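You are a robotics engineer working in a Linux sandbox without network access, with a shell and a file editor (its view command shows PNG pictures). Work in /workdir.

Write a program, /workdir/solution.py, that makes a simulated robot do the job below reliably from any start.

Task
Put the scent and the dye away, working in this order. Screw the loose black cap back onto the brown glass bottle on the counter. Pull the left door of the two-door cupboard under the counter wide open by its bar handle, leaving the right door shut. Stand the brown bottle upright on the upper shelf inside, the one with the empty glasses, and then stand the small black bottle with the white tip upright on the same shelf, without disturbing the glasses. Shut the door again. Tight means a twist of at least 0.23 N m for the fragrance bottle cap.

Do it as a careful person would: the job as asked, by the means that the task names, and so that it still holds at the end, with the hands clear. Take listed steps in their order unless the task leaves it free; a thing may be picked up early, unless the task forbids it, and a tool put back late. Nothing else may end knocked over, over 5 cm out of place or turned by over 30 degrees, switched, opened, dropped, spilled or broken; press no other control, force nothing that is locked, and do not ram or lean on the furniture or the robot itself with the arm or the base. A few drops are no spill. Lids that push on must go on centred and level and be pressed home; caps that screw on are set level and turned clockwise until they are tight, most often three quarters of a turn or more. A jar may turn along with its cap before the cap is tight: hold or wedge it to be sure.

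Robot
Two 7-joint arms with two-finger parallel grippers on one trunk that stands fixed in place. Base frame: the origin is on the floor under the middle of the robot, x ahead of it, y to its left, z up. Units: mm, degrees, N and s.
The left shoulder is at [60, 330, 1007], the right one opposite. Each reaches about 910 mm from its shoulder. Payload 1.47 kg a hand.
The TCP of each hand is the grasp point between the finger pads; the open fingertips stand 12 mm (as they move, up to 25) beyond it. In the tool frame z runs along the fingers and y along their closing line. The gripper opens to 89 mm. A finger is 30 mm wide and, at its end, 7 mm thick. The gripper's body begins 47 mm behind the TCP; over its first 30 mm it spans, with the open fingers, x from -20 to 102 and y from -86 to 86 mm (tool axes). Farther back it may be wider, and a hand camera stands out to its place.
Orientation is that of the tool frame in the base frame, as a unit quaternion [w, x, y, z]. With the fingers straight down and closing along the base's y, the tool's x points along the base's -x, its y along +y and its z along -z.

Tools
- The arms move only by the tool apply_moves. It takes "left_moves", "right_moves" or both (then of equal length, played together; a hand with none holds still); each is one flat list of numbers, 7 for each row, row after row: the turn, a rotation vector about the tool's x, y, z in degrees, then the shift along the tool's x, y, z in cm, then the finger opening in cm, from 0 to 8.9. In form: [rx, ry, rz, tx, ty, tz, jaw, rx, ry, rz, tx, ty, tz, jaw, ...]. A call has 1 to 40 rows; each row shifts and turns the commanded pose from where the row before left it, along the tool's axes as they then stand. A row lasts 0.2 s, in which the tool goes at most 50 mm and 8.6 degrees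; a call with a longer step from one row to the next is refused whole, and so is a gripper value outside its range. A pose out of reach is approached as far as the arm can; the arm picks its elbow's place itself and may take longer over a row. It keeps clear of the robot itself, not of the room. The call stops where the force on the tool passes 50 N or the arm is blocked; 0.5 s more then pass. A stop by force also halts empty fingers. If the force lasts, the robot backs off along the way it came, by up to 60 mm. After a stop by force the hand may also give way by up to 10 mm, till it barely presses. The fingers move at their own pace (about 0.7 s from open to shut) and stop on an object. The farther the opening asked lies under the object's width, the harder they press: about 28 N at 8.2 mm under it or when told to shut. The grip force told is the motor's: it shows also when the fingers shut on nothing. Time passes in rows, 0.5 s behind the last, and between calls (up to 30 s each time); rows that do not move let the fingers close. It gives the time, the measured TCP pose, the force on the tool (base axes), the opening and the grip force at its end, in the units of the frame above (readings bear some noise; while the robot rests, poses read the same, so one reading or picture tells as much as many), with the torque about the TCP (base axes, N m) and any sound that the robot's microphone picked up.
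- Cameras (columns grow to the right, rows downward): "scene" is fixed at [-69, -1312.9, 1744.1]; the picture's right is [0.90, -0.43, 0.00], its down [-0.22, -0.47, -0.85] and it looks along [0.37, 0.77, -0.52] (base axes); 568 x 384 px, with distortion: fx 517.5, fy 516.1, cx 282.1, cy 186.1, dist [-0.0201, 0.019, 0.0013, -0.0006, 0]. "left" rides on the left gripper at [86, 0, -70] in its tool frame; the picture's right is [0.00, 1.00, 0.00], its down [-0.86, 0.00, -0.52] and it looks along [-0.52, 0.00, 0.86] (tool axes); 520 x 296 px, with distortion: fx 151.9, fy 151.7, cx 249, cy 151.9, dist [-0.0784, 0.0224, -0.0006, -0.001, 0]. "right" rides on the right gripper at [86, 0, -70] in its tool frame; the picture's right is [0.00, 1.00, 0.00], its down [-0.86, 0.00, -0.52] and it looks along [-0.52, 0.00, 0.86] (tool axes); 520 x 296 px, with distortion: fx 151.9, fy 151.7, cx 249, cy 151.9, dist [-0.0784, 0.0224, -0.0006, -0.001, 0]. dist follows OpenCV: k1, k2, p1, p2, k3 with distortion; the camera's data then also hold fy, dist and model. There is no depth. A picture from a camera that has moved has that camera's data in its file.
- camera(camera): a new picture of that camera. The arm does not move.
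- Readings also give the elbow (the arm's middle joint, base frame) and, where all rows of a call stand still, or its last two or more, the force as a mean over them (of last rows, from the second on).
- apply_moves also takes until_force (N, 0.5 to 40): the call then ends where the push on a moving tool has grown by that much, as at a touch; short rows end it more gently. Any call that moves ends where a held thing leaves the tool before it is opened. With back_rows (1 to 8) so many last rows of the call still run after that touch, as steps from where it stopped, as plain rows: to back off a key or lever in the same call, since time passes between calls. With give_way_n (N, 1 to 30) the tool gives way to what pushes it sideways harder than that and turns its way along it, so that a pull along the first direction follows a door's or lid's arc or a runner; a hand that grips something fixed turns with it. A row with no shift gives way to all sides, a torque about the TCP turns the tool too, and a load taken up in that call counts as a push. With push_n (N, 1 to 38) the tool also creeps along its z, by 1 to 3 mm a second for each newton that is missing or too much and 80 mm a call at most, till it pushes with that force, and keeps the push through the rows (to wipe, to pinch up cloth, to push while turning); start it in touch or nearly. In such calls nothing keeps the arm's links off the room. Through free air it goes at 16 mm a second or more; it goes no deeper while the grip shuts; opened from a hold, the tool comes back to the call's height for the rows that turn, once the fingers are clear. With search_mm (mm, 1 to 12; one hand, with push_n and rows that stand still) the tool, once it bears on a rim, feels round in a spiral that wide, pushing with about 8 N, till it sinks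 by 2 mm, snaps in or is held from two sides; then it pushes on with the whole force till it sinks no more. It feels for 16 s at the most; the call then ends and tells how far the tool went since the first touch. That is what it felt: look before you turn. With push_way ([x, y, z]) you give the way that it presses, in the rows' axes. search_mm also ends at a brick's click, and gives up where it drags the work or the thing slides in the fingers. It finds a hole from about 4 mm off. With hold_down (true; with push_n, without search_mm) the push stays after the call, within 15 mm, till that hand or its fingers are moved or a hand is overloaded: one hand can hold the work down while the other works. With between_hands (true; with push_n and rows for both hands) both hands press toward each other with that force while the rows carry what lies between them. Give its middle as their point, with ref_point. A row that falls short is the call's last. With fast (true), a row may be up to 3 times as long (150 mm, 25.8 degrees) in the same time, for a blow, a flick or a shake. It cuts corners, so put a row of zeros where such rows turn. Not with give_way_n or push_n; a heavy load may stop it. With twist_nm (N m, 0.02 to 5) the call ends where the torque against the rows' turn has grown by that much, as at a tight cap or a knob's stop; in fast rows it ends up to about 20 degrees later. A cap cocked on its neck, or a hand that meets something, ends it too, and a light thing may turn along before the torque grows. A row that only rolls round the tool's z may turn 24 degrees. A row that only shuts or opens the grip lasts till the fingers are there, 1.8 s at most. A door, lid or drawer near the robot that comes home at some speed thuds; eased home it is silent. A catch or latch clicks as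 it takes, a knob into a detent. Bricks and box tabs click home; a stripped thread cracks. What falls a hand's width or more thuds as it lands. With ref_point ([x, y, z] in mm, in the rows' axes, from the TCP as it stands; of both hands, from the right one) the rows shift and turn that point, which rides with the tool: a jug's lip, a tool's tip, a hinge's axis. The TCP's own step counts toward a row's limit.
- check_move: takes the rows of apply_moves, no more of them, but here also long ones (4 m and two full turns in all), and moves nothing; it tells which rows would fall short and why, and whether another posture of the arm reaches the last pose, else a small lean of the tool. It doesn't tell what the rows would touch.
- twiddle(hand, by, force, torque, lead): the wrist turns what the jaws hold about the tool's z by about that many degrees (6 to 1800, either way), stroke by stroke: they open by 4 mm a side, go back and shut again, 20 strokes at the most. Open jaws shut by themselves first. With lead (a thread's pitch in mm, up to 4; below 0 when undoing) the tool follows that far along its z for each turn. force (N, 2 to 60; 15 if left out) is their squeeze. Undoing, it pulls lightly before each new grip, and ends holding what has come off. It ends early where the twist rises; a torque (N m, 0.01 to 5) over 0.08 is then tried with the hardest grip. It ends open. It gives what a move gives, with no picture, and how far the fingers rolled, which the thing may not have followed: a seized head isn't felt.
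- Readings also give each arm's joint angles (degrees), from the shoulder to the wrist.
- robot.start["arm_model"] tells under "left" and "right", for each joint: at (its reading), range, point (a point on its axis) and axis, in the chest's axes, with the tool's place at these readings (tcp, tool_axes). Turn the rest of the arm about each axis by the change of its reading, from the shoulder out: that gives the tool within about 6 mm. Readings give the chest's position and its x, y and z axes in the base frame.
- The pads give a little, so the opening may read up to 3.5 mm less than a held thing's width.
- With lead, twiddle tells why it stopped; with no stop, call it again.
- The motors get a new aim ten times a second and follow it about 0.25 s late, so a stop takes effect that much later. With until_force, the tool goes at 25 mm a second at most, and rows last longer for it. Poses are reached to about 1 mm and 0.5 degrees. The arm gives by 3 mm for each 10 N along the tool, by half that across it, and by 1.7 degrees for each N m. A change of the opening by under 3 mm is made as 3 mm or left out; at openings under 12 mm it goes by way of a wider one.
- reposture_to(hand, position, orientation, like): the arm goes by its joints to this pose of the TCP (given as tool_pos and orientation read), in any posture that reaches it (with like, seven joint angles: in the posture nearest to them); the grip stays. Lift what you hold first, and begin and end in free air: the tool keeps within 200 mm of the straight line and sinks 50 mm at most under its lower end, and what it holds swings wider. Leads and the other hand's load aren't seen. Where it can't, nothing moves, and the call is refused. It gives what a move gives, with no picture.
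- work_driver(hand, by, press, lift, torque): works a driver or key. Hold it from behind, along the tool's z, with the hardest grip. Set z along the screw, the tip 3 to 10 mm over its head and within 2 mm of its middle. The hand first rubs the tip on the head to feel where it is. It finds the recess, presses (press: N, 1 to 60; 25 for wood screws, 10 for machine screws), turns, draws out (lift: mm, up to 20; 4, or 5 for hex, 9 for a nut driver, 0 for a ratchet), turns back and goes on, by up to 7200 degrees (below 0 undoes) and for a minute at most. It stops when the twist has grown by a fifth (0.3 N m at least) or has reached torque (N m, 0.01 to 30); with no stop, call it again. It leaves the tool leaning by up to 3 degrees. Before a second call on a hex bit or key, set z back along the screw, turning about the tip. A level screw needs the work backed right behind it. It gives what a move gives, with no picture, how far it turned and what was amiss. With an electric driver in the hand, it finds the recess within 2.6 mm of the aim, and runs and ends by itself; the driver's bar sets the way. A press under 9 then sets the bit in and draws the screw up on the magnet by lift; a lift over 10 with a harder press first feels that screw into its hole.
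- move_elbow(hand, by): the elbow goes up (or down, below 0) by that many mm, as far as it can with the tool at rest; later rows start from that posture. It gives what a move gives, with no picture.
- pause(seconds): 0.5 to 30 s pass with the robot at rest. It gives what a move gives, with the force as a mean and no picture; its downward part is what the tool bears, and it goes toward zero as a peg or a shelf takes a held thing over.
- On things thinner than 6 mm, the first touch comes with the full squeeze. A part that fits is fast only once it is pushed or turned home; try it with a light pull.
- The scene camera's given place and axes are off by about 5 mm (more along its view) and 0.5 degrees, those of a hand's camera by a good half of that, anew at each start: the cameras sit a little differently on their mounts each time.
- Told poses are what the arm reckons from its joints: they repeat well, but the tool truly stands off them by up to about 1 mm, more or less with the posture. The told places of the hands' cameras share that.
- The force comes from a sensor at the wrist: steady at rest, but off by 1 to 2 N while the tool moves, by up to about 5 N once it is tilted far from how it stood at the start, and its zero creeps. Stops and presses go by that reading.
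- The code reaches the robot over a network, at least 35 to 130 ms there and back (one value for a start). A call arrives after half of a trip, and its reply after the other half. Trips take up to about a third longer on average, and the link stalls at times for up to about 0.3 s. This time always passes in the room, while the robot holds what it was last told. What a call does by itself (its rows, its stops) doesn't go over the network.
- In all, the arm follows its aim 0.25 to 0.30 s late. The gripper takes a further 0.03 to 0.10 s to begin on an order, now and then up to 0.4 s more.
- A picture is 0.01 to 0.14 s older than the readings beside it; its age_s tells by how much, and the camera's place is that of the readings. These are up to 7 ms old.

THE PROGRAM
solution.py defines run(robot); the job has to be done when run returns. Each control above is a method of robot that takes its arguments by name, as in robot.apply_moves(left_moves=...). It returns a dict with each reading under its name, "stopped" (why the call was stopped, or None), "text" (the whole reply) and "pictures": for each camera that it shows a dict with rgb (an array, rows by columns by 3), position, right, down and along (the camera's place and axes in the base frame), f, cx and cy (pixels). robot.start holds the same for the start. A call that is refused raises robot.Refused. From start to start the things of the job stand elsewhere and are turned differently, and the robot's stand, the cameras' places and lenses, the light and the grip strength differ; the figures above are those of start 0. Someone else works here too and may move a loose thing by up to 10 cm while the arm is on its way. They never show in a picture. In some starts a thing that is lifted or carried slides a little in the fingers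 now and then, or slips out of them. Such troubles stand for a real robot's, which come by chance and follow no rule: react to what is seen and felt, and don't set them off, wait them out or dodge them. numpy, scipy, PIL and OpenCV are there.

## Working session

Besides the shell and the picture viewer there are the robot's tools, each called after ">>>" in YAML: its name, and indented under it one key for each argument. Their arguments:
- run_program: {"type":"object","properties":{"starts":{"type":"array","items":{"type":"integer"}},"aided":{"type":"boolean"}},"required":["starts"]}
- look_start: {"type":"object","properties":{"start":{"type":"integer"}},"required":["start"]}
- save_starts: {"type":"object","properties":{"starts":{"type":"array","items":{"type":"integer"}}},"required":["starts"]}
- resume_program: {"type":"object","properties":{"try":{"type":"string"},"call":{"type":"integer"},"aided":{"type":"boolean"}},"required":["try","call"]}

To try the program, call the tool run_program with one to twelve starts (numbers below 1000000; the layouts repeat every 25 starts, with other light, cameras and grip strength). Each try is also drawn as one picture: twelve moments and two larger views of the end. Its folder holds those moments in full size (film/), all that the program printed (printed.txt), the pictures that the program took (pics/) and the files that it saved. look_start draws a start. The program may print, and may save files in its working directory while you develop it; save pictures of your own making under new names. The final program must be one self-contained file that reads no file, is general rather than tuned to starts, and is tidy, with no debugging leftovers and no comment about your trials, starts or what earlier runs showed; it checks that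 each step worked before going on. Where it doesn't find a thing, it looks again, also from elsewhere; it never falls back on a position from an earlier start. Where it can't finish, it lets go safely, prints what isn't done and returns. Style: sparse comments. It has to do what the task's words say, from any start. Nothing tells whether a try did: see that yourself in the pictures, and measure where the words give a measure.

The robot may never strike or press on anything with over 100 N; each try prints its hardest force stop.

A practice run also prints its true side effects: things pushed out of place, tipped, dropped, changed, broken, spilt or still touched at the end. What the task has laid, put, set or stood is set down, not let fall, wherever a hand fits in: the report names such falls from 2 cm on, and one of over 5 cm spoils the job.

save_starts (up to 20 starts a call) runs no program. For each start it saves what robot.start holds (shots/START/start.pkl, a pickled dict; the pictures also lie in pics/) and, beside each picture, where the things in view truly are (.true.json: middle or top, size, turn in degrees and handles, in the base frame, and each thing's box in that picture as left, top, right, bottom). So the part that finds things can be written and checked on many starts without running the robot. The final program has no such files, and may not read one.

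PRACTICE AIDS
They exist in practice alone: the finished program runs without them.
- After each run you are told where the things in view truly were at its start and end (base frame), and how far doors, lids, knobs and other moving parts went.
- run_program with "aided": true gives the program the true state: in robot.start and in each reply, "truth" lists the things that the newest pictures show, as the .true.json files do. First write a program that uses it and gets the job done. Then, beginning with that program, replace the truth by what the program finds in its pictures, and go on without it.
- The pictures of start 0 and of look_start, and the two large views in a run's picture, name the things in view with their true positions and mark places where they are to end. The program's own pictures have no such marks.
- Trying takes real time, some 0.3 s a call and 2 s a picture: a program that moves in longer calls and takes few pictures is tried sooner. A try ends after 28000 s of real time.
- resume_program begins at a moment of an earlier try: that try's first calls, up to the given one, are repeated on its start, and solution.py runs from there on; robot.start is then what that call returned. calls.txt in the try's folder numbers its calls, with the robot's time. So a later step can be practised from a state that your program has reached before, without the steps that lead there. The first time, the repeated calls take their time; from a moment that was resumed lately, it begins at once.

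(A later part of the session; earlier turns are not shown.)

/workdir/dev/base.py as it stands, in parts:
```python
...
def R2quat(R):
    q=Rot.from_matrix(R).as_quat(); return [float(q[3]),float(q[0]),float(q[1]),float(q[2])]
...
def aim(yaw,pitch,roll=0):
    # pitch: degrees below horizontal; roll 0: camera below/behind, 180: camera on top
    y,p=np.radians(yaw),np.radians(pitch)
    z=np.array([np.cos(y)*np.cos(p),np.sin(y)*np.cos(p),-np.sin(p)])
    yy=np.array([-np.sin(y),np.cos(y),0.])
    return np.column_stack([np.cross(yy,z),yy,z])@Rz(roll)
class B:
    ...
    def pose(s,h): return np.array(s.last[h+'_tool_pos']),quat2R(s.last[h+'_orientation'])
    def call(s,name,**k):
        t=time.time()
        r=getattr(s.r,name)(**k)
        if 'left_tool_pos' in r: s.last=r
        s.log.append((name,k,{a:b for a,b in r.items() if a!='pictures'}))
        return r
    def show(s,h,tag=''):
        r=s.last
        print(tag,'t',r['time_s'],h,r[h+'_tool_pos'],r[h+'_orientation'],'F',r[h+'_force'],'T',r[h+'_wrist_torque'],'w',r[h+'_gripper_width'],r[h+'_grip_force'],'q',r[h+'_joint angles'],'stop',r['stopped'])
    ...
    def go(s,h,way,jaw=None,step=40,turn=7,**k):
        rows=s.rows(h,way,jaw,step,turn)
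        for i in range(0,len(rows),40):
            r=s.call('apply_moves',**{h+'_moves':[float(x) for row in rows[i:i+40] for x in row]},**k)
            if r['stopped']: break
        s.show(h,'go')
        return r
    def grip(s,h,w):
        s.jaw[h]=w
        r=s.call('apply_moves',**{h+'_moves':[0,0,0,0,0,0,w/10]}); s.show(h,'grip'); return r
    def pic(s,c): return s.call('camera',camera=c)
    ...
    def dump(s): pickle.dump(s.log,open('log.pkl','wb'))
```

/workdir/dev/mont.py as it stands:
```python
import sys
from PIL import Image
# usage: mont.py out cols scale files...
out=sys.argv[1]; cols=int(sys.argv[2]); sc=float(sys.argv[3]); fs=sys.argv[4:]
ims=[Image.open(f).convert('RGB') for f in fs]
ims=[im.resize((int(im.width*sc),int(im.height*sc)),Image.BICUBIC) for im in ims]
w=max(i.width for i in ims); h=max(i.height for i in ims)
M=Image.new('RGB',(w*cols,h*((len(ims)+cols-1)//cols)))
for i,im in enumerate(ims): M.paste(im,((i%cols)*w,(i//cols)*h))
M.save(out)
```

```bash
cd /workdir; ls -R runs/003_start0 | head -80; head -c 6000 runs/003_start0/printed.txt; cat runs/003_start0/calls.txt | cut -c1-150
```

```text
runs/003_start0:
calls.txt
film
film.png
log.pkl
pics
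printed.txt
solution.py

runs/003_start0/film:
00_0s.png
01_2s.png
02_6s.png
03_6s.png
04_8s.png
05_9s.png
06_11s.png
07_12s.png
08_19s.png
09_19s.png
10_23s.png
11_23s.png

runs/003_start0/pics:
000_left.json
000_left.png
000_right.json
000_right.png
000_scene.json
000_scene.png
005_scene.json
005_scene.png
008_right.json
008_right.png
009_scene.json
009_scene.png
011_right.json
011_right.png
012_scene.json
012_scene.png
013_left.json
013_left.png
015_right.json
015_right.png
016_scene.json
016_scene.png
018_right.json
018_right.png
019_scene.json
019_scene.png
021_right.json
021_right.png
022_scene.json
022_scene.png
030_right.json
030_right.png
031_scene.json
031_scene.png
032_left.json
032_left.png
['Refused', 'start']
[{'name': 'lemon fragrance bottle', 'centre': [742.0, -156.0, 960.0], 'size': [47.0, 47.0, 100.0], 'yaw': 164.0, 'tilt': 0, 'foot_top_z': [910.0, 1010.0]}, {'name': 'left wax counter cupboard door', 'centre': [582.0, -64.0, 510.0], 'handles': [[535.0, -220.0, 746.0]], 'moves': 'turns', 'axis': [0.0, 0.0, -1.0], 'pivot': [573.0, 129.0, 509.0], 'now': 0.0, 'shut_open': [0.0, 94.0]}, {'name': 'dye bottle', 'centre': [605.0, -20.0, 954.0], 'size': [28.0, 28.0, 89.0], 'yaw': -90.0, 'tilt': 0, 'foot_top_z': [910.0, 999.0]}, {'name': 'dropper cap', 'centre': [605.0, -20.0, 989.0], 'size': [22.0, 22.0, 32.0], 'yaw': -90.0, 'tilt': 0, 'foot_top_z': [973.0, 1005.0]}, {'name': 'fragrance bottle cap', 'centre': [660.0, -270.0, 919.0], 'size': [28.0, 28.0, 18.0], 'yaw': -90.0, 'tilt': 0, 'foot_top_z': [910.0, 927.0]}]
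0.9228429794311523
time_s: 0.8
left_tool_pos: [378.9, 98.8, 1192.7]
left_orientation: [0.0, -0.001, 1.0, 0.0]
left_force: [-0.3, -0.2, -0.2]
left_wrist_torque: [0.03, -0.06, 0.0]
left_gripper_width: 88.8
left_grip_force: 0.0
left_joint angles: [41.1, -11.5, -4.2, 91.6, -0.8, 99.8, -143.1]
left_elbow: [57.2, 338.0, 1304.9]
right_tool_pos: [342.8, -189.6, 1162.8]
right_orientation: [-0.068, 0.0, 0.998, 0.001]
right_force: [0.1, -0.2, -0.2]
right_wrist_torque: [0.03, -0.01, -0.01]
right_gripper_width: 88.8
right_grip_force: 0.0
right_joint angles: [65.8, -26.5, -29.2, 104.8, -7.8, 104.7, -141.6]
right_elbow: [47.2, -422.1, 1289.9]
right joints allow a turn about the tool's z of: [340.0, -110.0]
chest position: [0.1, 0.1, 1007.0]
chest axes: [[1.0, 0.0, -0.0002], [0.0, 1.0, 0.0], [0.0002, 0.0, 1.0]]
dict_keys(['stopped', 'text', 'time_s', 'left_tool_pos', 'left_orientation', 'left_force', 'left_wrist_torque', 'left_gripper_width', 'left_grip_force', 'left_joint angles', 'left_elbow', 'right_tool_pos', 'right_orientation', 'right_force', 'right_wrist_torque', 'right_gripper_width', 'right_grip_force', 'right_joint angles', 'right_elbow', "right joints allow a turn about the tool's z of", 'chest position', 'chest axes', 'truth', 'pictures']) <class 'dict'> []
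 t 1.9 right [347.9, -189.1, 1202.6] [-0.002, 0.0, 1.0, 0.0] F [-0.3, -0.1, 0.3] T [0.02, -0.06, 0.0] w 88.8 0.1 q [65.5, -27.8, -25.1, 100.3, -11.7, 105.0, -140.1] stop None
0.6878013610839844 {'stopped': None, 'text': 'right hand would fall short: row 1, 2 (row 1: the arm is stretched; short by 55.0 mm and 0.0 degrees; no clear posture reaches the last pose from here)', 'right hand would fall short': 'row 1, 2 (row 1: the arm is stretched; short by 55.0 mm and 0.0 degrees; no clear posture reaches the last pose from here)', 'truth': [{'name': 'lemon fragrance bottle', 'centre': [742.0, -156.0, 960.0], 'size': [47.0, 47.0, 100.0], 'yaw': 164.0, 'tilt': 0, 'foot_top_z': [910.0, 1010.0]}, {'name': 'left wax counter cupboard door', 'centre': [582.0, -64.0, 510.0], 'handles': [[535.0, -220.0, 746.0]], 'moves': 'turns', 'axis': [0.0, 0.0, -1.0], 'pivot': [573.0, 129.0, 509.0], 'now': 0.0, 'shut_open': [0.0, 94.0]}, {'name': 'dye bottle', 'centre': [605.0, -20.0, 954.0], 'size': [28.0, 28.0, 89.0], 'yaw': -90.0, 'tilt': 0, 'foot_top_z': [910.0, 999.0]}, {'name': 'dropper cap', 'centre': [605.0, -20.0, 989.0], 'size': [22.0, 22.0, 32.0], 'yaw': -90.0, 'tilt': 0, 'foot_top_z': [973.0, 1005.0]}, {'name': 'fragrance bottle cap', 'centre': [660.0, -270.0, 919.0], 'size': [28.0, 28.0, 18.0], 'yaw': -90.0, 'tilt': 0, 'foot_top_z': [910.0, 927.0]}], 'pictures': {}}
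{'stopped': None, 'text': 'every row is in reach', 'every row is in reach': '', 'truth': [{'name': 'lemon fragrance bottle', 'centre': [742.0, -156.0, 960.0], 'size': [47.0, 47.0, 100.0], 'yaw': 164.0, 'tilt': 0, 'foot_top_z': [910.0, 1010.0]}, {'name': 'left wax counter cupboard door', 'centre': [582.0, -64.0, 510.0], 'handles': [[535.0, -220.0, 746.0]], 'moves': 'turns', 'axis': [0.0, 0.0, -1.0], 'pivot': [573.0, 129.0, 509.0], 'now': 0.0, 'shut_open': [0.0, 94.0]}, {'name': 'dye bottle', 'centre': [605.0, -20.0, 954.0], 'size': [28.0, 28.0, 89.0], 'yaw': -90.0, 'tilt': 0, 'foot_top_z': [910.0, 999.0]}, {'name': 'dropper cap', 'centre': [605.0, -20.0, 989.0], 'size': [22.0, 22.0, 32.0], 'yaw': -90.0, 'tilt': 0, 'foot_top_z': [973.0, 1005.0]}, {'name': 'fragrance bottle cap', 'centre': [660.0, -270.0, 919.0], 'size': [28.0, 28.0, 18.0], 'yaw': -90.0, 'tilt': 0, 'foot_top_z': [910.0, 927.0]}], 'pictures': {}}
1.6459002494812012 taken dict_keys(['stopped', 'text', 'taken', 'truth', 'pictures'])
go t 4.1 left [400.1, 330.7, 1199.2] [0.0, -0.002, 1.0, -0.001] F [-0.3, -0.2, 0.3] T [0.02, -0.05, -0.01] w 88.8 0.1 q [32.0, -23.2, -22.2, 98.7, -8.7, 102.7, -170.3] stop None
go t 5.9 right [419.9, -219.5, 1001.0] [0.26, -0.002, 0.966, -0.001] F [-0.3, 0.2, 0.1] T [-0.03, -0.03, -0.01] w 88.8 0.1 q [52.7, -44.5, -27.7, 153.6, -46.2, 47.7, -126.4] stop None
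go t 7.6 right [440.4, -220.3, 879.5] [0.423, 0.003, 0.906, 0.001] F [0.6, -0.4, 0.3] T [0.03, 0.1, 0.05] w 88.8 0.1 q [45.2, -21.0, -30.8, 160.9, -124.8, 23.4, -50.5] stop None
go t 9.0 right [490.6, -220.3, 800.2] [0.423, 0.002, 0.906, 0.001] F [0.4, -0.1, 0.3] T [0.02, 0.07, 0.01] w 50.0 0.1 q [53.5, 8.5, -35.2, 147.4, -152.9, 24.5, -8.9] stop None
go t 10.6 right [534.0, -219.1, 758.9] [0.421, -0.003, 0.907, -0.002] F [0.2, -0.3, 0.3] T [0.03, 0.06, 0.03] w 50.0 0.1 q [47.0, 23.2, -28.8, 137.0, -161.3, 25.1, 4.2] stop None
grip t 12.0 right [533.6, -219.6, 759.1] [0.421, -0.003, 0.907, -0.001] F [-0.2, -1.0, 0.4] T [0.04, 0.04, 0.07] w 11.6 27.6 q [47.0, 23.1, -28.8, 137.1, -161.5, 25.1, 4.3] stop None
go t 13.8 right [446.2, -198.1, 759.2] [0.388, 0.061, 0.92, -0.025] F [1.6, 1.5, -0.2] T [0.02, -0.07, -0.07] w 11.6 28.3 q [60.9, 13.6, -33.9, 149.8, -134.6, 26.5, -10.9] stop None
[('left wax counter cupboard door', 15.0), ('right wax counter cupboard door', 0.0)] []
go t 15.5 right [367.0, -154.3, 759.4] [0.347, 0.126, 0.928, -0.048] F [3.3, 2.8, -4.1] T [-0.03, -0.05, -0.21] w 11.6 28.3 q [70.4, 6.4, -28.2, 156.8, -1001 0.8 s apply_moves
2 1.9 s apply_moves
3 2.0 s check_move
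4 2.0 s check_move
5 2.1 s camera
6 4.1 s apply_moves
7 5.9 s apply_moves
8 6.0 s camera
9 6.1 s camera
10 7.6 s apply_moves
11 7.6 s camera
12 7.7 s camera
13 7.8 s camera
14 9.0 s apply_moves
15 9.1 s camera
16 9.2 s camera
17 10.6 s apply_moves
18 10.7 s camera
19 10.8 s camera
20 12.0 s apply_moves
21 12.1 s camera
22 12.2 s camera
23 13.8 s apply_moves
24 15.5 s apply_moves
25 17.2 s apply_moves
26 18.8 s apply_moves
27 20.8 s apply_moves
28 22.6 s apply_moves
29 22.7 s camera
30 22.7 s camera
31 22.8 s camera
```

View /workdir/runs/003_start0/film.png

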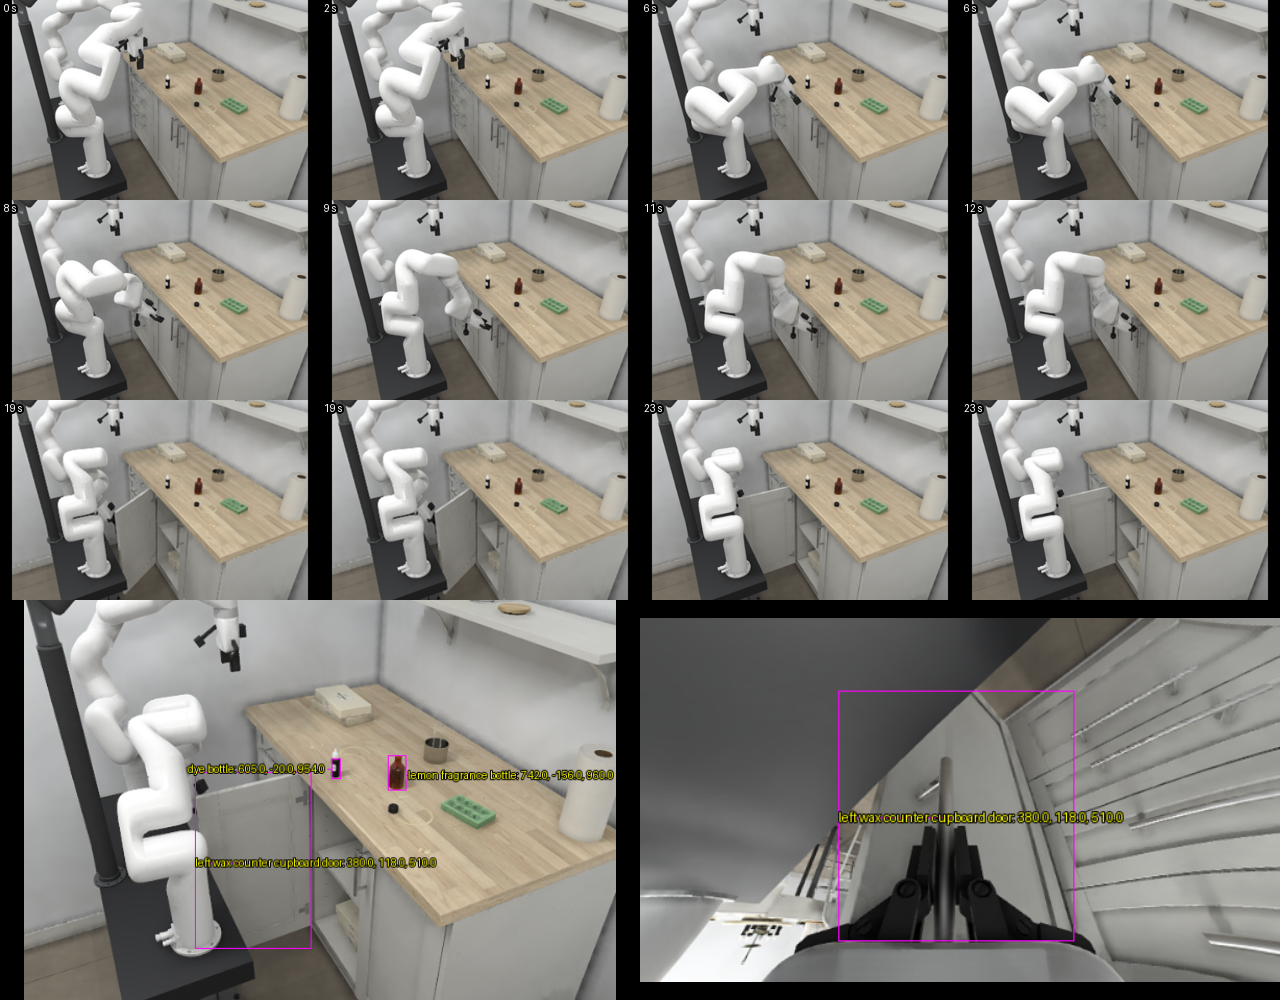

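```bash
cd /workdir; cat > dev/e2.py <<'E'
def run(robot):
    b=B(robot)
    b.show('right')
    b.grip('right',40)
    p,R=b.pose('right')
    b.go('right',[(p-R[:,2]*50,R),(p-R[:,2]*50+[0,0,180],R)],step=25)
    b.pic('right'); b.pic('scene')
    b.go('right',[((380,-80,1000),aim(0,50))],jaw=89)
    b.pic('right')
    b.go('right',[((440,-80,850),aim(0,40))])
    r=b.pic('right'); print(r['truth'])
    b.go('right',[((480,-80,760),aim(0,20))])
    r=b.pic('right'); print(r['truth']); b.pic('scene')
    b.go('right',[((560,-80,740),aim(0,15))])
    r=b.pic('right'); print(r['truth']); b.pic('scene')
    b.go('right',[((560,0,740),aim(0,15))])
    r=b.pic('right'); print(r['truth'])
    b.go('right',[((560,-140,740),aim(0,15))])
    r=b.pic('right'); print(r['truth'])
    b.dump()
E
cat dev/base.py dev/e2.py > solution.py
```

```text
(no output)
```

>>> resume_program:
  try: "003_start0"
  call: 28
  aided: true

```text
start 0: the program ran to its end; ended at 37 s after 18 calls; force stops 0; side effects: none; picture: runs/004_start0/film.png
truly, at the start (base frame, mm): lemon fragrance bottle middle [742.0, -156.0, 960.0], turned 164.0 degrees; left wax counter cupboard door middle [582.0, -64.0, 510.0], turned to 0.0 degrees (shut 0.0, open 94.0); dye bottle middle [605.0, -20.0, 954.0], turned -90.0 degrees; dropper cap middle [605.0, -20.0, 989.0], turned -90.0 degrees; fragrance bottle cap middle [660.0, -270.0, 919.0], turned -90.0 degrees
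truly, at the end (base frame, mm): lemon fragrance bottle middle [742.0, -156.0, 960.0], turned 164.0 degrees; left wax counter cupboard door middle [380.0, 118.0, 510.0], turned to 89.3 degrees (shut 0.0, open 94.0); wax counter cupboard top shelf top [870.0, -256.0, 520.0], turned -90.0 degrees; dye bottle middle [605.0, -20.0, 954.0], turned -90.0 degrees; fragrance bottle cap middle [660.0, -270.0, 919.0], turned -90.0 degrees; dropper cap middle [605.0, -20.0, 989.0], turned -90.0 degrees; candle glass middle [840.0, -116.0, 565.0], turned 110.0 degrees; candle glass middle [720.0, -396.0, 565.0], turned 50.0 degrees; candle glass middle [850.0, -236.0, 565.0], turned 130.0 degrees; candle glass middle [850.0, -6.0, 565.0], turned 90.0 degrees; right wax counter cupboard door middle [582.0, -449.0, 510.0], turned to 0.0 degrees (shut 0.0, open 94.0); candle glass middle [840.0, -356.0, 565.0], turned 150.0 degrees; decoration mould middle [838.0, -374.0, 921.0], turned -78.0 degrees; wick tin middle [953.0, -64.0, 940.0], turned -90.0 degrees
truly, parts that move: left wax counter cupboard door turns from 0 (shut) to 94 (open) degrees: 0 at the start, 0 to 89.3 on the way, 89.3 at the end; right wax counter cupboard door turns from 0 (shut) to 94 (open) degrees: 0 at the start, 0 to 0 on the way, 0 at the end; top wax counter drawer slides from 0 (shut) to 475 (open) mm: 0 at the start, 0 to 0 on the way, 0 at the end; second wax counter drawer slides from 0 (shut) to 475 (open) mm: 0 at the start, 0 to 0 on the way, 0 at the end
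er drawer', 'centre': [781.0, 374.0, 635.0], 'handles': [[535.0, 374.0, 652.0]], 'moves': 'slides', 'axis': [-1.0, 0.0, 0.0], 'now': 0.0, 'shut_open': [0.0, 475.0]}]
go t 36.7 right [560.1, -140.0, 741.3] [0.608, -0.002, 0.794, 0.0] F [0.1, -0.4, -0.1] T [0.01, 0.01, 0.05] w 88.8 0.1 q [58.2, 40.6, -22.5, 134.5, -141.3, 60.2, 6.9] stop None
[{'name': 'lemon fragrance bottle', 'centre': [742.0, -156.0, 960.0], 'size': [47.0, 47.0, 100.0], 'yaw': 164.0, 'tilt': 0, 'foot_top_z': [910.0, 1010.0]}, {'name': 'left wax counter cupboard door', 'centre': [380.0, 118.0, 510.0], 'handles': [[223.0, 163.0, 746.0]], 'moves': 'turns', 'axis': [0.0, 0.0, -1.0], 'pivot': [573.0, 129.0, 509.0], 'now': 89.3, 'shut_open': [0.0, 94.0]}, {'name': 'wax counter cupboard top shelf', 'top': [870.0, -256.0, 520.0], 'size': [730.0, 524.0], 'yaw': -90.0}, {'name': 'dye bottle', 'centre': [605.0, -20.0, 954.0], 'size': [28.0, 28.0, 89.0], 'yaw': -90.0, 'tilt': 0, 'foot_top_z': [910.0, 999.0]}, {'name': 'fragrance bottle cap', 'centre': [660.0, -270.0, 919.0], 'size': [28.0, 28.0, 18.0], 'yaw': -90.0, 'tilt': 0, 'foot_top_z': [910.0, 927.0]}, {'name': 'dropper cap', 'centre': [605.0, -20.0, 989.0], 'size': [22.0, 22.0, 32.0], 'yaw': -90.0, 'tilt': 0, 'foot_top_z': [973.0, 1005.0]}, {'name': 'candle glass', 'centre': [840.0, -116.0, 565.0], 'size': [80.0, 78.0, 91.0], 'yaw': 110.0, 'tilt': 0, 'foot_top_z': [519.0, 611.0]}, {'name': 'candle glass', 'centre': [720.0, -396.0, 565.0], 'size': [80.0, 78.0, 91.0], 'yaw': 50.0, 'tilt': 0, 'foot_top_z': [519.0, 611.0]}, {'name': 'candle glass', 'centre': [850.0, -236.0, 565.0], 'size': [80.0, 78.0, 91.0], 'yaw': 130.0, 'tilt': 0, 'foot_top_z': [519.0, 611.0]}, {'name': 'candle glass', 'centre': [850.0, -6.0, 565.0], 'size': [80.0, 78.0, 91.0], 'yaw': 90.0, 'tilt':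 0, 'foot_top_z': [519.0, 611.0]}, {'name': 'right wax counter cupboard door', 'centre': [582.0, -449.0, 510.0], 'handles': [[535.0, -293.0, 746.0]], 'moves': 'turns', 'axis': [0.0, 0.0, 1.0], 'pivot': [573.0, -642.0, 509.0], 'now': 0.0, 'shut_open': [0.0, 94.0]}, {'name': 'candle glass', 'centre': [840.0, -356.0, 565.0], 'size': [80.0, 78.0, 91.0], 'yaw': 150.0, 'tilt': 0, 'foot_top_z': [519.0, 611.0]}, {'name': 'decoration mould', 'centre': [838.0, -374.0, 921.0], 'size': [130.0, 80.0, 22.0], 'yaw': -78.0, 'tilt': 0, 'foot_top_z': [910.0, 932.0]}, {'name': 'wick tin', 'centre': [953.0, -64.0, 940.0], 'size': [78.0, 76.0, 60.0], 'yaw': -90.0, 'tilt': 0, 'foot_top_z': [910.0, 970.0]}]
```

```bash
cd /workdir; ls runs/004_start0/pics/*.png; grep -E '^(go|grip| t)' runs/004_start0/printed.txt; python3 dev/mont.py dev/a.png 3 1.1 $(ls runs/004_start0/pics/*_right.png | tail -7) $(ls runs/004_start0/pics/*_scene.png | tail -2)
```

```text
runs/004_start0/pics/036_right.png
runs/004_start0/pics/037_scene.png
runs/004_start0/pics/039_right.png
runs/004_start0/pics/041_right.png
runs/004_start0/pics/044_right.png
runs/004_start0/pics/045_scene.png
runs/004_start0/pics/047_right.png
runs/004_start0/pics/048_scene.png
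runs/004_start0/pics/050_right.png
runs/004_start0/pics/052_right.png
 t 22.6 right [220.6, 166.3, 760.8] [0.185, 0.373, 0.906, -0.082] F [7.9, -1.6, -1.5] T [-0.41, -1.13, -0.04] w 12.0 27.9 q [83.9, 36.4, -5.5, 101.7, -18.6, 57.4, -44.0] stop None
grip t 24.0 right [220.5, 166.2, 760.9] [0.185, 0.373, 0.906, -0.081] F [0.1, -0.3, 0.3] T [0.06, 0.02, 0.01] w 39.6 0.1 q [83.8, 36.3, -5.3, 101.8, -18.8, 57.3, -43.8] stop None
go t 26.7 right [209.2, 181.3, 991.2] [0.164, 0.368, 0.912, -0.079] F [-0.3, -0.3, 0.2] T [0.05, -0.03, 0.02] w 39.6 0.0 q [81.7, 22.2, -0.9, 83.7, -15.9, 87.7, -52.6] stop None
go t 29.3 right [378.9, -80.0, 1000.7] [0.342, 0.001, 0.94, 0.001] F [-0.1, -0.4, -0.1] T [0.05, -0.01, 0.04] w 88.8 0.0 q [70.2, -32.0, -17.8, 149.3, -57.3, 49.9, -92.3] stop None
go t 31.0 right [441.1, -80.8, 849.4] [0.423, -0.001, 0.906, -0.003] F [-0.1, -0.4, -0.1] T [0.04, -0.01, 0.05] w 88.8 0.1 q [62.8, 0.4, -21.7, 147.4, -105.8, 31.7, -42.4] stop None
go t 32.4 right [480.4, -79.7, 761.5] [0.574, 0.002, 0.819, 0.004] F [0.0, -0.4, 0.5] T [0.02, 0.09, 0.06] w 88.8 0.0 q [66.8, 30.0, -17.8, 140.7, -126.5, 56.8, -2.8] stop None
go t 33.8 right [559.8, -80.9, 739.5] [0.607, -0.002, 0.794, -0.004] F [-0.1, -0.1, 0.2] T [0.0, 0.03, 0.02] w 88.8 0.1 q [60.6, 42.5, -19.3, 127.5, -132.3, 57.5, -0.3] stop None
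go t 35.1 right [560.2, 1.0, 739.2] [0.61, 0.003, 0.792, 0.0] F [0.5, -0.4, 0.0] T [0.0, 0.02, 0.07] w 88.8 0.1 q [63.6, 46.8, -16.0, 116.6, -121.8, 55.6, -8.6] stop None
go t 36.7 right [560.1, -140.0, 741.3] [0.608, -0.002, 0.794, 0.0] F [0.1, -0.4, -0.1] T [0.01, 0.01, 0.05] w 88.8 0.1 q [58.2, 40.6, -22.5, 134.5, -141.3, 60.2, 6.9] stop None
```

View /workdir/dev/a.png

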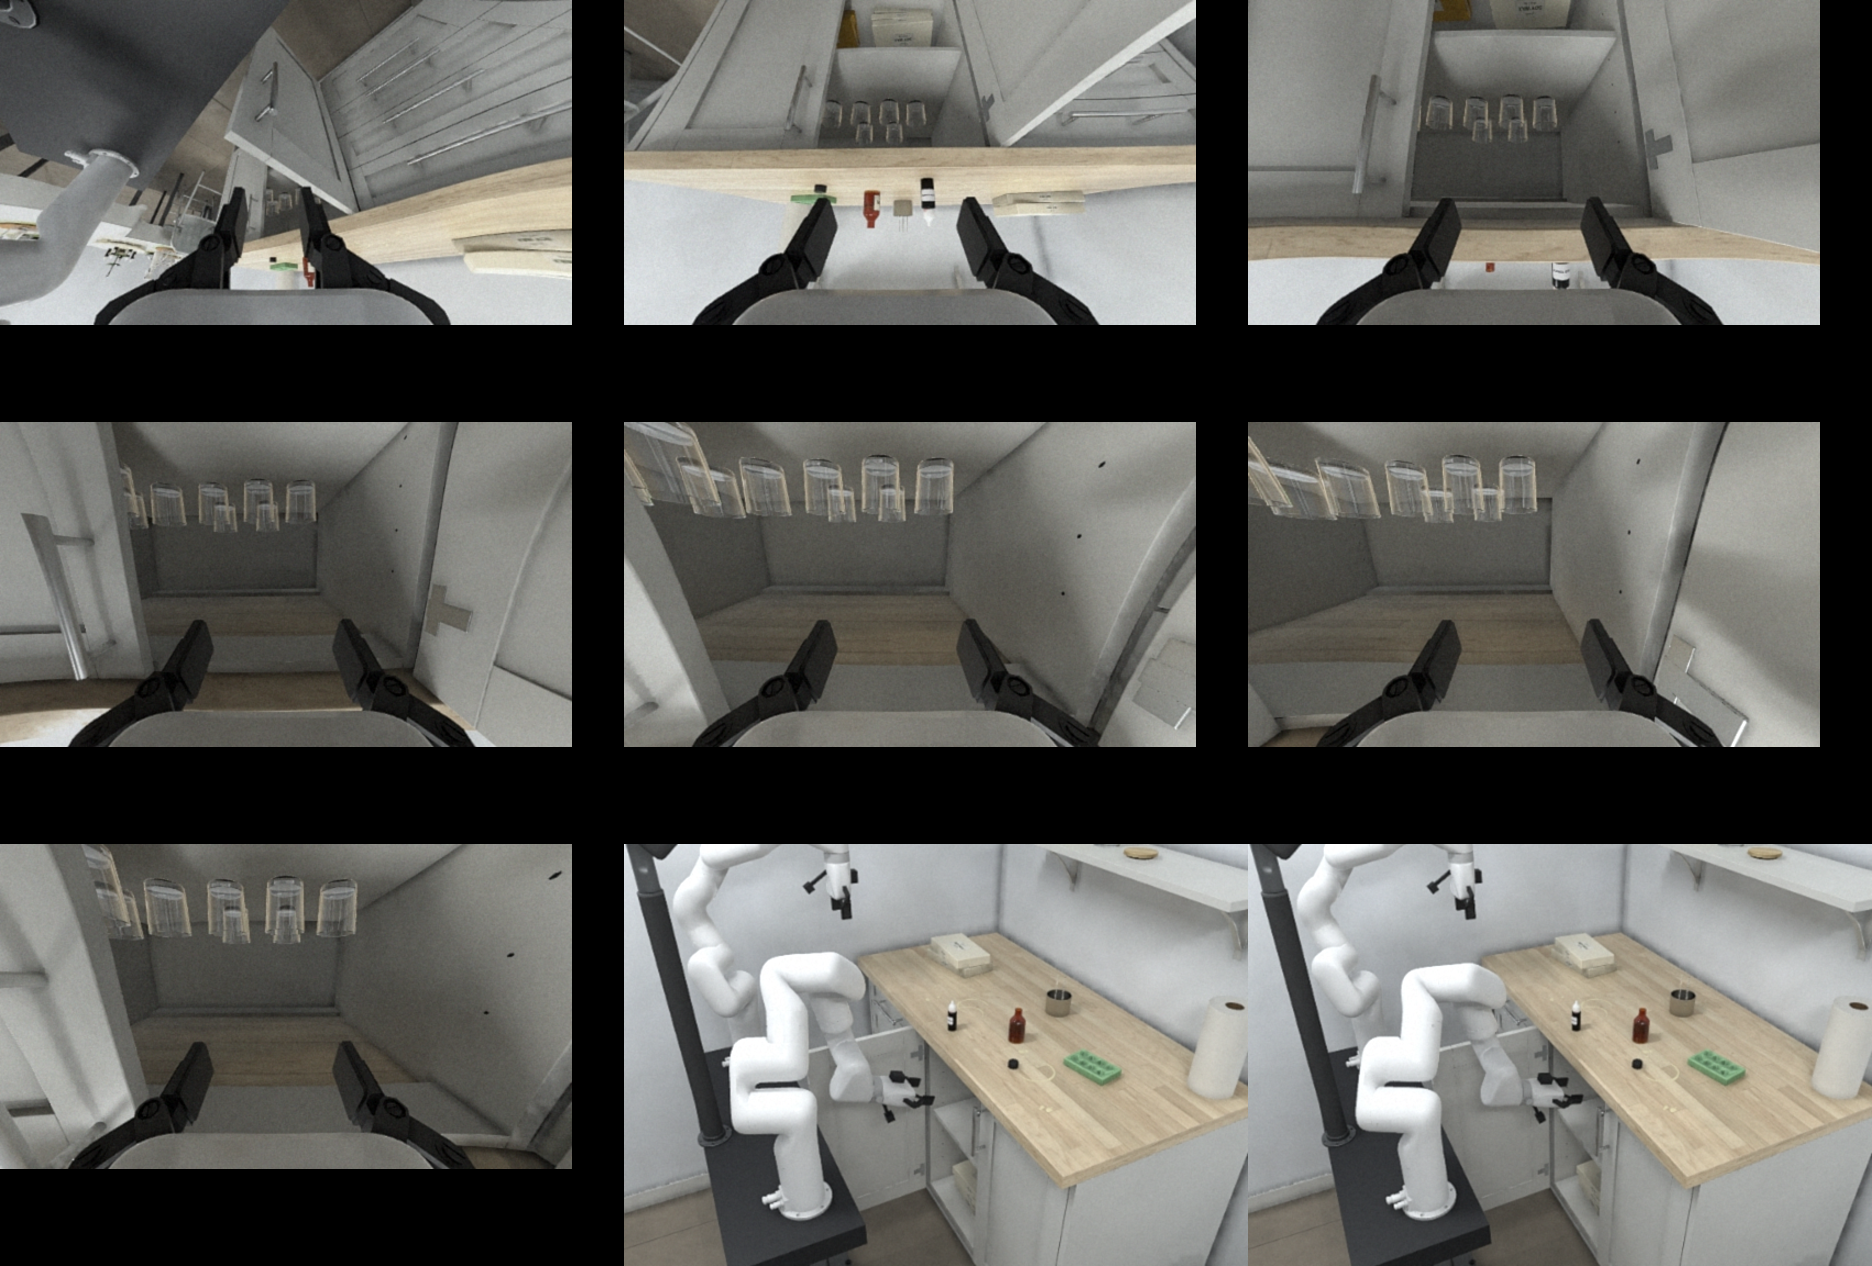

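```bash
cd /workdir; cat > dev/kin0.py <<'E'
import numpy as np, pickle
from scipy.spatial.transform import Rotation as Rot
np.set_printoptions(precision=3,suppress=True,linewidth=200)
def zero(m):
    P=np.array(m['point']);A=np.array(m['axis']);t=np.array(m['tcp']);T=np.array(m['tool_axes']).T
    for i in range(7):
        R=Rot.from_rotvec(-np.radians(m['at'][i])*A[i]/np.linalg.norm(A[i])).as_matrix()
        o=P[i].copy()
        P[i+1:]=(P[i+1:]-o)@R.T+o; A[i+1:]=A[i+1:]@R.T; t=R@(t-o)+o; T=R@T
    return P,A,t,T
for s in (0,5,12):
    d=pickle.load(open(f'shots/{s}/start.pkl','rb'))
    for h in('left','right'):
        P,A,t,T=zero(d['arm_model'][h]); print(s,h); print(np.c_[P,A]); print(t,T.ravel())
E
python3 dev/kin0.py
```

```text
0 left
[[ 60.    330.      0.      0.      0.     -1.   ]
 [ 60.    330.      0.     -0.      1.      0.   ]
 [ 59.973 329.991 292.966   0.     -0.     -1.   ]
 [112.552 329.99  293.032  -0.      1.     -0.   ]
 [ 35.113 329.995 635.535  -0.     -0.     -1.   ]
 [ 35.113 329.995 635.535  -0.      1.     -0.   ]
 [-40.842 329.994 732.486  -0.     -0.     -1.   ]]
[-40.868 329.977 882.286] [-1.  0.  0. -0. -1.  0.  0.  0.  1.]
0 right
[[  60.    -330.       0.       0.       0.       1.   ]
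 [  60.    -330.       0.      -0.       1.       0.   ]
 [  59.999 -330.     293.047   -0.       0.       1.   ]
 [ 112.516 -330.029  293.022    0.       1.       0.   ]
 [  35.108 -329.921  635.491    0.       0.       1.   ]
 [  35.108 -329.921  635.491   -0.       1.      -0.   ]
 [ -40.893 -329.993  732.5      0.      -0.       1.   ]]
[ -40.902 -330.     882.3  ] [-1.  0.  0. -0. -1. -0.  0. -0.  1.]
5 left
[[ 60.    330.      0.      0.      0.     -1.   ]
 [ 60.    330.      0.     -0.      1.      0.   ]
 [ 59.95  329.998 293.002   0.     -0.     -1.   ]
 [112.512 329.979 293.015  -0.      1.     -0.   ]
 [ 34.965 330.018 635.545   0.     -0.     -1.   ]
 [ 34.965 330.018 635.545  -0.      1.     -0.   ]
 [-41.003 330.017 732.589   0.      0.     -1.   ]]
[-41.012 329.98  882.389] [-1.  0. -0. -0. -1. -0. -0. -0.  1.]
5 right
[[  60.    -330.       0.       0.       0.       1.   ]
 [  60.    -330.       0.       0.       1.       0.   ]
 [  60.014 -330.04   293.027    0.       0.       1.   ]
 [ 112.485 -330.015  292.955   -0.       1.      -0.   ]
 [  34.99  -329.971  635.459    0.       0.       1.   ]
 [  34.99  -329.971  635.459   -0.       1.       0.   ]
 [ -41.018 -330.077  732.399    0.      -0.       1.   ]]
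[ -41.058 -330.12   882.199] [-1.  0.  0. -0. -1. -0.  0. -0.  1.]
12 left
[[ 60.    330.      0.      0.      0.     -1.   ]
 [ 60.    330.      0.      0.      1.      0.   ]
 [ 59.967 330.    293.029  -0.     -0.     -1.   ]
 [112.518 329.964 293.034  -0.      1.     -0.   ]
 [ 35.059 330.007 635.498  -0.     -0.     -1.   ]
 [ 35.059 330.007 635.498  -0.      1.     -0.   ]
 [-40.983 329.97  732.584  -0.     -0.     -1.   ]]
[-41.006 330.019 882.384] [-1.  0.  0. -0. -1.  0.  0.  0.  1.]
12 right
[[  60.    -330.       0.       0.       0.       1.   ]
 [  60.    -330.       0.       0.       1.       0.   ]
 [  59.988 -329.961  292.993    0.      -0.       1.   ]
 [ 112.574 -329.993  293.005    0.       1.       0.   ]
 [  35.09  -329.981  635.419    0.      -0.       1.   ]
 [  35.09  -329.981  635.419    0.       1.       0.   ]
 [ -40.933 -330.007  732.473    0.       0.       1.   ]]
[ -40.894 -330.057  882.273] [-1. -0.  0.  0. -1.  0.  0.  0.  1.]
```

```bash
cd /workdir; cat > dev/kin.py <<'E'
class Arm:
    def __init__(s, model, chest):
        P, A = np.array(model['point'], float), np.array(model['axis'], float)
        A /= np.linalg.norm(A, axis=1)[:, None]
        t, T = np.array(model['tcp'], float), np.array(model['tool_axes'], float).T
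        for i in range(7):
            R = Rot.from_rotvec(-np.radians(model['at'][i]) * A[i]).as_matrix()
            P[i + 1:] = (P[i + 1:] - P[i]) @ R.T + P[i]
            A[i + 1:] = A[i + 1:] @ R.T
            t, T = R @ (t - P[i]) + P[i], R @ T
        s.P, s.A, s.t, s.T = P + chest, A, t + chest, Rot.from_matrix(T).as_matrix()
        s.K = np.array([np.cross(np.eye(3), a) for a in A])
        s.lo, s.hi = np.radians(np.array(model['range']).T)
    def frames(s, q):
        q = np.atleast_2d(q)
        R = np.empty((len(q), 8, 3, 3)); o = np.empty((len(q), 8, 3))
        M, x = np.eye(3), s.P[0]
        for i in range(7):
            o[:, i] = x
            M = M @ (np.eye(3) + np.sin(q[:, i, None, None]) * s.K[i] + (1 - np.cos(q[:, i, None, None])) * (s.K[i] @ s.K[i]))
            R[:, i] = M
            x = x + M @ ((s.P[i + 1] if i < 6 else s.t) - s.P[i])
        o[:, 7], R[:, 7] = x, M @ s.T
        return o, R
    def jac(s, q, L=300.):
        o, R = s.frames(q)
        ax = np.einsum('nijk,ik->nij', R[:, :7], s.A)
        J = np.concatenate([np.cross(ax, o[:, 7:] - o[:, :7]) / L, ax], 2).transpose(0, 2, 1)
        return o[:, 7], R[:, 7], J
    def solve(s, q, p, R, n=30, L=300., lam=1e-3):
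        q = np.atleast_2d(q).copy()
        for _ in range(n):
            x, M, J = s.jac(q, L)
            e = np.concatenate([(p - x) / L, Rot.from_matrix(R @ M.transpose(0, 2, 1)).as_rotvec()], 1)
            d = np.einsum('nji,nj->ni', J, np.linalg.solve(J @ J.transpose(0, 2, 1) + lam * np.eye(6), e[..., None])[..., 0])
            d /= np.maximum(1, np.abs(d).max(1) / .5)[:, None]
            q = np.clip(q + d, s.lo, s.hi)
        return q, np.linalg.norm(e, axis=1) * L
E
cat > dev/e3.py <<'E'
def run(robot):
    b=B(robot)
    arms={h:Arm(robot.start['arm_model'][h],np.array(robot.start['chest position'])) for h in('left','right')}
    def joints(h,qd):
        o,R=arms[h].frames(np.radians(qd))
        t0=b.last['time_s']
        try:
            r=b.call('reposture_to',hand=h,position=[float(x) for x in o[0,7]],orientation=R2quat(R[0,7]),like=[float(x) for x in qd])
        except robot.Refused as e:
            print('refused',qd,e); return
        print('want',qd,np.round(o[0,7],1),'dt',round(r['time_s']-t0,1)); b.show(h,'  rep')
        extra=[l for l in r['text'].split('\n') if not l.startswith(('left_','right_','chest','time_s'))]
        print('   ',extra)
    def still(h,n=5):
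        b.call('apply_moves',**{h+'_moves':[0,0,0,0,0,0,b.jaw[h]/10]*n}); b.show(h,'  still')
    joints('left',[20,-30,0,80,0,110,-100]); still('left')
    joints('right',[60,-25,-25,100,-12,105,-135]); still('right')
    joints('right',[59,-25,-25,100,-12,105,-135])
    joints('right',[20,-20,0,90,0,60,-60]); still('right'); b.pic('scene')
    joints('right',[20,-20,0,110,0,20,0]); still('right'); b.pic('scene')
    joints('right',[20,0,0,110,0,-40,0]); still('right'); b.pic('scene')
    joints('right',[20,0,0,110,90,-60,0]); still('right'); b.pic('scene')
    joints('right',[-20,10,70,110,0,-60,90]); still('right'); b.pic('scene')
    p,R=b.pose('right')
    for d in ([0,0,100],[0,-100,100],[-50,-100,0],[0,0,0]): b.go('right',[(p+d,R)])
    joints('right',[80,40,-90,110,0,60,0]); still('right'); b.pic('scene')
    p,R=b.pose('right')
    for d in ([0,0,100],[0,-100,100],[-50,-100,0],[0,0,0]): b.go('right',[(p+d,R)])
    joints('right',[-40,-20,0,90,0,60,0]); still('right'); b.pic('scene')
    joints('right',[-100,-20,0,90,0,60,0]); still('right'); b.pic('scene')
    joints('left',[30,0,0,110,0,-40,0]); still('left'); b.pic('scene')
    joints('left',[90,0,0,110,0,20,0]); still('left'); b.pic('scene')
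    b.dump()
E
cat dev/base.py dev/kin.py dev/e3.py > solution.py
```

```text
(no output)
```

>>> run_program:
  starts: [20]
  aided: true

```text
start 20: the program ran to its end; ended at 58 s after 43 calls; force stops 0; side effects: none; picture: runs/005_start20/film.png
truly, at the start (base frame, mm): lemon fragrance bottle middle [646.0, -44.0, 960.0], turned -45.0 degrees; left wax counter cupboard door middle [632.0, -14.0, 510.0], turned to 0.0 degrees (shut 0.0, open 94.0); dye bottle middle [623.0, 30.0, 954.0], turned -90.0 degrees; dropper cap middle [623.0, 30.0, 989.0], turned -90.0 degrees
truly, at the end (base frame, mm): lemon fragrance bottle middle [646.0, -44.0, 960.0], turned -45.0 degrees; left wax counter cupboard door middle [632.0, -14.0, 510.0], turned to 0.0 degrees (shut 0.0, open 94.0); dye bottle middle [623.0, 30.0, 954.0], turned -90.0 degrees
truly, parts that move: left wax counter cupboard door turns from 0 (shut) to 94 (open) degrees: 0 at the start, 0 to 0 on the way, 0 at the end
4.5
  rep t 38.7 right [572.7, -408.0, 1021.5] [0.347, 0.935, -0.053, 0.054] F [-0.5, -0.9, -1.9] T [-0.08, -0.07, 0.07] w 88.8 0.0 q [80.1, 39.1, -89.6, 110.1, -1.3, 59.9, 1.2] stop None
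    []
  still t 40.4 right [573.0, -407.9, 1021.3] [0.348, 0.934, -0.054, 0.053] F [-0.4, -0.8, -1.6] T [-0.07, -0.07, 0.05] w 88.8 0.0 q [80.0, 39.1, -89.5, 110.0, -1.3, 59.9, 1.3] stop None
go t 41.8 right [572.7, -408.6, 1121.6] [0.346, 0.936, -0.052, 0.052] F [-0.4, -0.8, -1.6] T [-0.06, -0.07, 0.04] w 88.8 0.1 q [79.9, 34.9, -94.3, 96.7, -4.3, 72.8, -3.9] stop None
go t 43.0 right [574.4, -507.3, 1120.9] [0.346, 0.935, -0.054, 0.053] F [-0.4, -0.6, -1.8] T [-0.11, -0.08, 0.06] w 88.8 0.0 q [70.2, 31.7, -93.6, 99.2, -5.9, 64.2, -10.3] stop None
go t 44.3 right [521.8, -509.3, 1021.5] [0.351, 0.933, -0.054, 0.052] F [-0.7, -0.9, -1.9] T [-0.08, -0.1, 0.08] w 88.8 0.0 q [84.6, 34.8, -102.3, 123.6, -6.2, 48.3, -5.0] stop None
go t 45.6 right [573.2, -407.4, 1021.4] [0.349, 0.934, -0.055, 0.055] F [-0.2, -0.8, -1.5] T [-0.07, -0.06, 0.05] w 88.8 0.1 q [80.2, 38.5, -89.3, 110.2, -2.1, 59.8, 2.1] stop None
want [-40, -20, 0, 90, 0, 60, 0] [ 429.8 -640.  1389.7] dt 3.1
  rep t 48.7 right [429.9, -639.9, 1389.6] [0.144, 0.853, -0.31, 0.395] F [-1.4, -1.6, -2.1] T [0.0, -0.33, 0.27] w 88.8 0.1 q [-38.4, -19.8, -1.1, 89.6, -0.8, 60.4, 0.5] stop None
    []
  still t 50.4 right [429.7, -639.8, 1389.5] [0.144, 0.852, -0.31, 0.396] F [-1.3, -1.8, -1.9] T [0.02, -0.31, 0.27] w 88.8 0.2 q [-38.3, -19.9, -1.1, 89.7, -0.8, 60.4, 0.5] stop None
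want [-100, -20, 0, 90, 0, 60, 0] [ -23.6 -805.  1389.7] dt 2.1
  rep t 52.5 right [-24.8, -804.3, 1390.3] [-0.325, -0.583, 0.694, -0.271] F [-0.5, -1.2, -1.5] T [-0.08, -0.03, 0.03] w 88.8 0.1 q [-98.3, -20.1, -1.2, 90.1, -0.8, 59.9, 0.3] stop None
    []
  still t 54.2 right [-23.7, -804.9, 1389.5] [-0.325, -0.583, 0.694, -0.272] F [-0.6, -1.2, -1.9] T [-0.1, -0.03, 0.05] w 88.8 0.0 q [-98.3, -20.1, -1.2, 90.2, -0.9, 59.9, 0.5] stop None
refused [30, 0, 0, 110, 0, -40, 0] it found no way there; nothing moved
  still t 56.1 left [311.6, 238.6, 1360.4] [0.113, -0.492, 0.853, -0.133] F [-0.3, -1.2, 0.0] T [0.17, -0.05, 0.06] w 88.8 0.0 q [21.2, -30.1, -0.4, 80.1, -0.6, 109.9, -99.5] stop None
refused [90, 0, 0, 110, 0, 20, 0] it found no way there; nothing moved
  still t 58.0 left [311.6, 238.6, 1360.4] [0.113, -0.492, 0.853, -0.133] F [-0.2, -1.1, -0.1] T [0.17, -0.04, 0.06] w 88.8 0.0 q [21.2, -30.1, -0.4, 80.1, -0.6, 109.9, -99.5] stop None
```

```bash
cd /workdir; grep -v '^    \[\]' runs/005_start20/printed.txt | sed -E 's/F \[.*q \[/q [/' | head -34; python3 dev/mont.py dev/a.png 3 1.1 $(ls runs/005_start20/pics/*_scene.png | head -9)
```

```text
want [20, -30, 0, 80, 0, 110, -100] [ 311.4  238.7 1360.6] dt 1.8
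  rep t 1.8 left [311.2, 238.5, 1360.6] [0.113, -0.494, 0.852, -0.134] q [21.1, -30.2, -0.4, 80.2, -0.5, 109.8, -99.4] stop None
  still t 3.4 left [311.4, 238.7, 1360.4] [0.113, -0.492, 0.853, -0.133] q [21.2, -30.1, -0.4, 80.1, -0.6, 109.9, -99.5] stop None
want [60, -25, -25, 100, -12, 105, -135] [ 365.9 -209.4 1192.5] dt 1.1
  rep t 4.5 right [366.4, -209.8, 1192.2] [-0.009, 0.092, 0.995, -0.022] q [61.7, -25.2, -26.3, 99.8, -12.4, 105.2, -134.5] stop None
  still t 6.2 right [366.3, -209.4, 1192.2] [-0.009, 0.091, 0.996, -0.022] q [61.8, -25.2, -26.2, 99.9, -12.4, 105.2, -134.6] stop None
want [59, -25, -25, 100, -12, 105, -135] [ 368.  -214.7 1192.5] dt 0.9
  rep t 7.1 right [368.0, -215.2, 1192.3] [-0.009, 0.101, 0.995, -0.022] q [58.8, -24.8, -25.0, 99.9, -11.8, 105.0, -135.2] stop None
want [20, -20, 0, 90, 0, 60, -60] [ 513.6 -164.9 1389.7] dt 2.3
  rep t 9.4 right [513.8, -165.1, 1389.6] [0.144, 0.695, 0.582, 0.397] q [20.1, -19.9, -0.1, 89.9, 0.1, 60.1, -59.9] stop None
  still t 11.1 right [513.8, -165.2, 1389.6] [0.144, 0.695, 0.583, 0.397] q [20.2, -20.0, -0.2, 90.0, 0.0, 60.0, -60.0] stop None
want [20, -20, 0, 110, 0, 20, 0] [ 576.7 -141.9 1364.6] dt 4.1
  rep t 15.2 right [576.5, -141.4, 1364.7] [-0.098, 0.806, 0.143, 0.566] q [142.7, -29.6, -68.6, 65.6, 106.3, -63.3, -143.7] stop None
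  still t 16.8 right [576.3, -141.6, 1365.0] [-0.098, 0.806, 0.143, 0.566] q [142.8, -29.6, -68.6, 65.6, 106.3, -63.3, -143.7] stop None
refused [20, 0, 0, 110, 0, -40, 0] it found no way there; nothing moved
  still t 18.8 right [576.3, -141.6, 1365.0] [-0.098, 0.806, 0.143, 0.566] q [142.8, -29.6, -68.6, 65.6, 106.3, -63.3, -143.7] stop None
want [20, 0, 0, 110, 90, -60, 0] [ 573.9 -410.8 1235.8] dt 3.7
  rep t 22.5 right [573.9, -410.9, 1235.8] [0.172, -0.417, 0.642, -0.62] q [31.7, 0.0, -11.7, 110.1, 89.9, -59.9, 0.1] stop None
  still t 24.2 right [573.8, -411.0, 1235.8] [0.172, -0.418, 0.641, -0.621] q [31.7, -0.1, -11.7, 110.1, 89.9, -59.9, 0.0] stop None
want [-20, 10, 70, 110, 0, -60, 90] [ 481.3   58.  1433.3] dt 2.8
  rep t 27.0 right [481.2, 58.3, 1433.3] [0.848, -0.398, 0.224, -0.271] q [-18.8, 9.2, 68.2, 110.0, 0.1, -59.7, 90.9] stop None
  still t 28.6 right [481.5, 57.9, 1433.4] [0.848, -0.397, 0.223, -0.272] q [-18.9, 9.3, 68.2, 110.0, -0.1, -59.7, 91.0] stop None
go t 30.0 right [481.0, 57.4, 1533.6] [0.848, -0.397, 0.224, -0.272] q [-18.8, 6.4, 67.9, 95.0, 2.0, -43.6, 91.7] stop None
go t 31.5 right [481.7, -42.6, 1533.5] [0.848, -0.396, 0.223, -0.271] q [-30.7, -12.0, 46.0, 104.6, -22.1, -50.2, 140.6] stop None
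go t 32.7 right [431.4, -42.1, 1432.8] [0.848, -0.397, 0.223, -0.272] q [-30.5, -25.3, 46.2, 129.0, -13.1, -65.7, 139.8] stop None
go t 34.2 right [481.9, 58.3, 1433.9] [0.849, -0.395, 0.22, -0.273] q [-25.9, 16.2, 81.0, 109.7, -0.4, -60.0, 81.9] stop None
want [80, 40, -90, 110, 0, 60, 0] [ 573.  -408.1 1021.3] dt 4.5
  rep t 38.7 right [572.7, -408.0, 1021.5] [0.347, 0.935, -0.053, 0.054] q [80.1, 39.1, -89.6, 110.1, -1.3, 59.9, 1.2] stop None
  still t 40.4 right [573.0, -407.9, 1021.3] [0.348, 0.934, -0.054, 0.053] q [80.0, 39.1, -89.5, 110.0, -1.3, 59.9, 1.3] stop None
go t 41.8 right [572.7, -408.6, 1121.6] [0.346, 0.936, -0.052, 0.052] q [79.9, 34.9, -94.3, 96.7, -4.3, 72.8, -3.9] stop None
go t 43.0 right [574.4, -507.3, 1120.9] [0.346, 0.935, -0.054, 0.053] q [70.2, 31.7, -93.6, 99.2, -5.9, 64.2, -10.3] stop None
go t 44.3 right [521.8, -509.3, 1021.5] [0.351, 0.933, -0.054, 0.052] q [84.6, 34.8, -102.3, 123.6, -6.2, 48.3, -5.0] stop None
go t 45.6 right [573.2, -407.4, 1021.4] [0.349, 0.934, -0.055, 0.055] q [80.2, 38.5, -89.3, 110.2, -2.1, 59.8, 2.1] stop None
want [-40, -20, 0, 90, 0, 60, 0] [ 429.8 -640.  1389.7] dt 3.1
```

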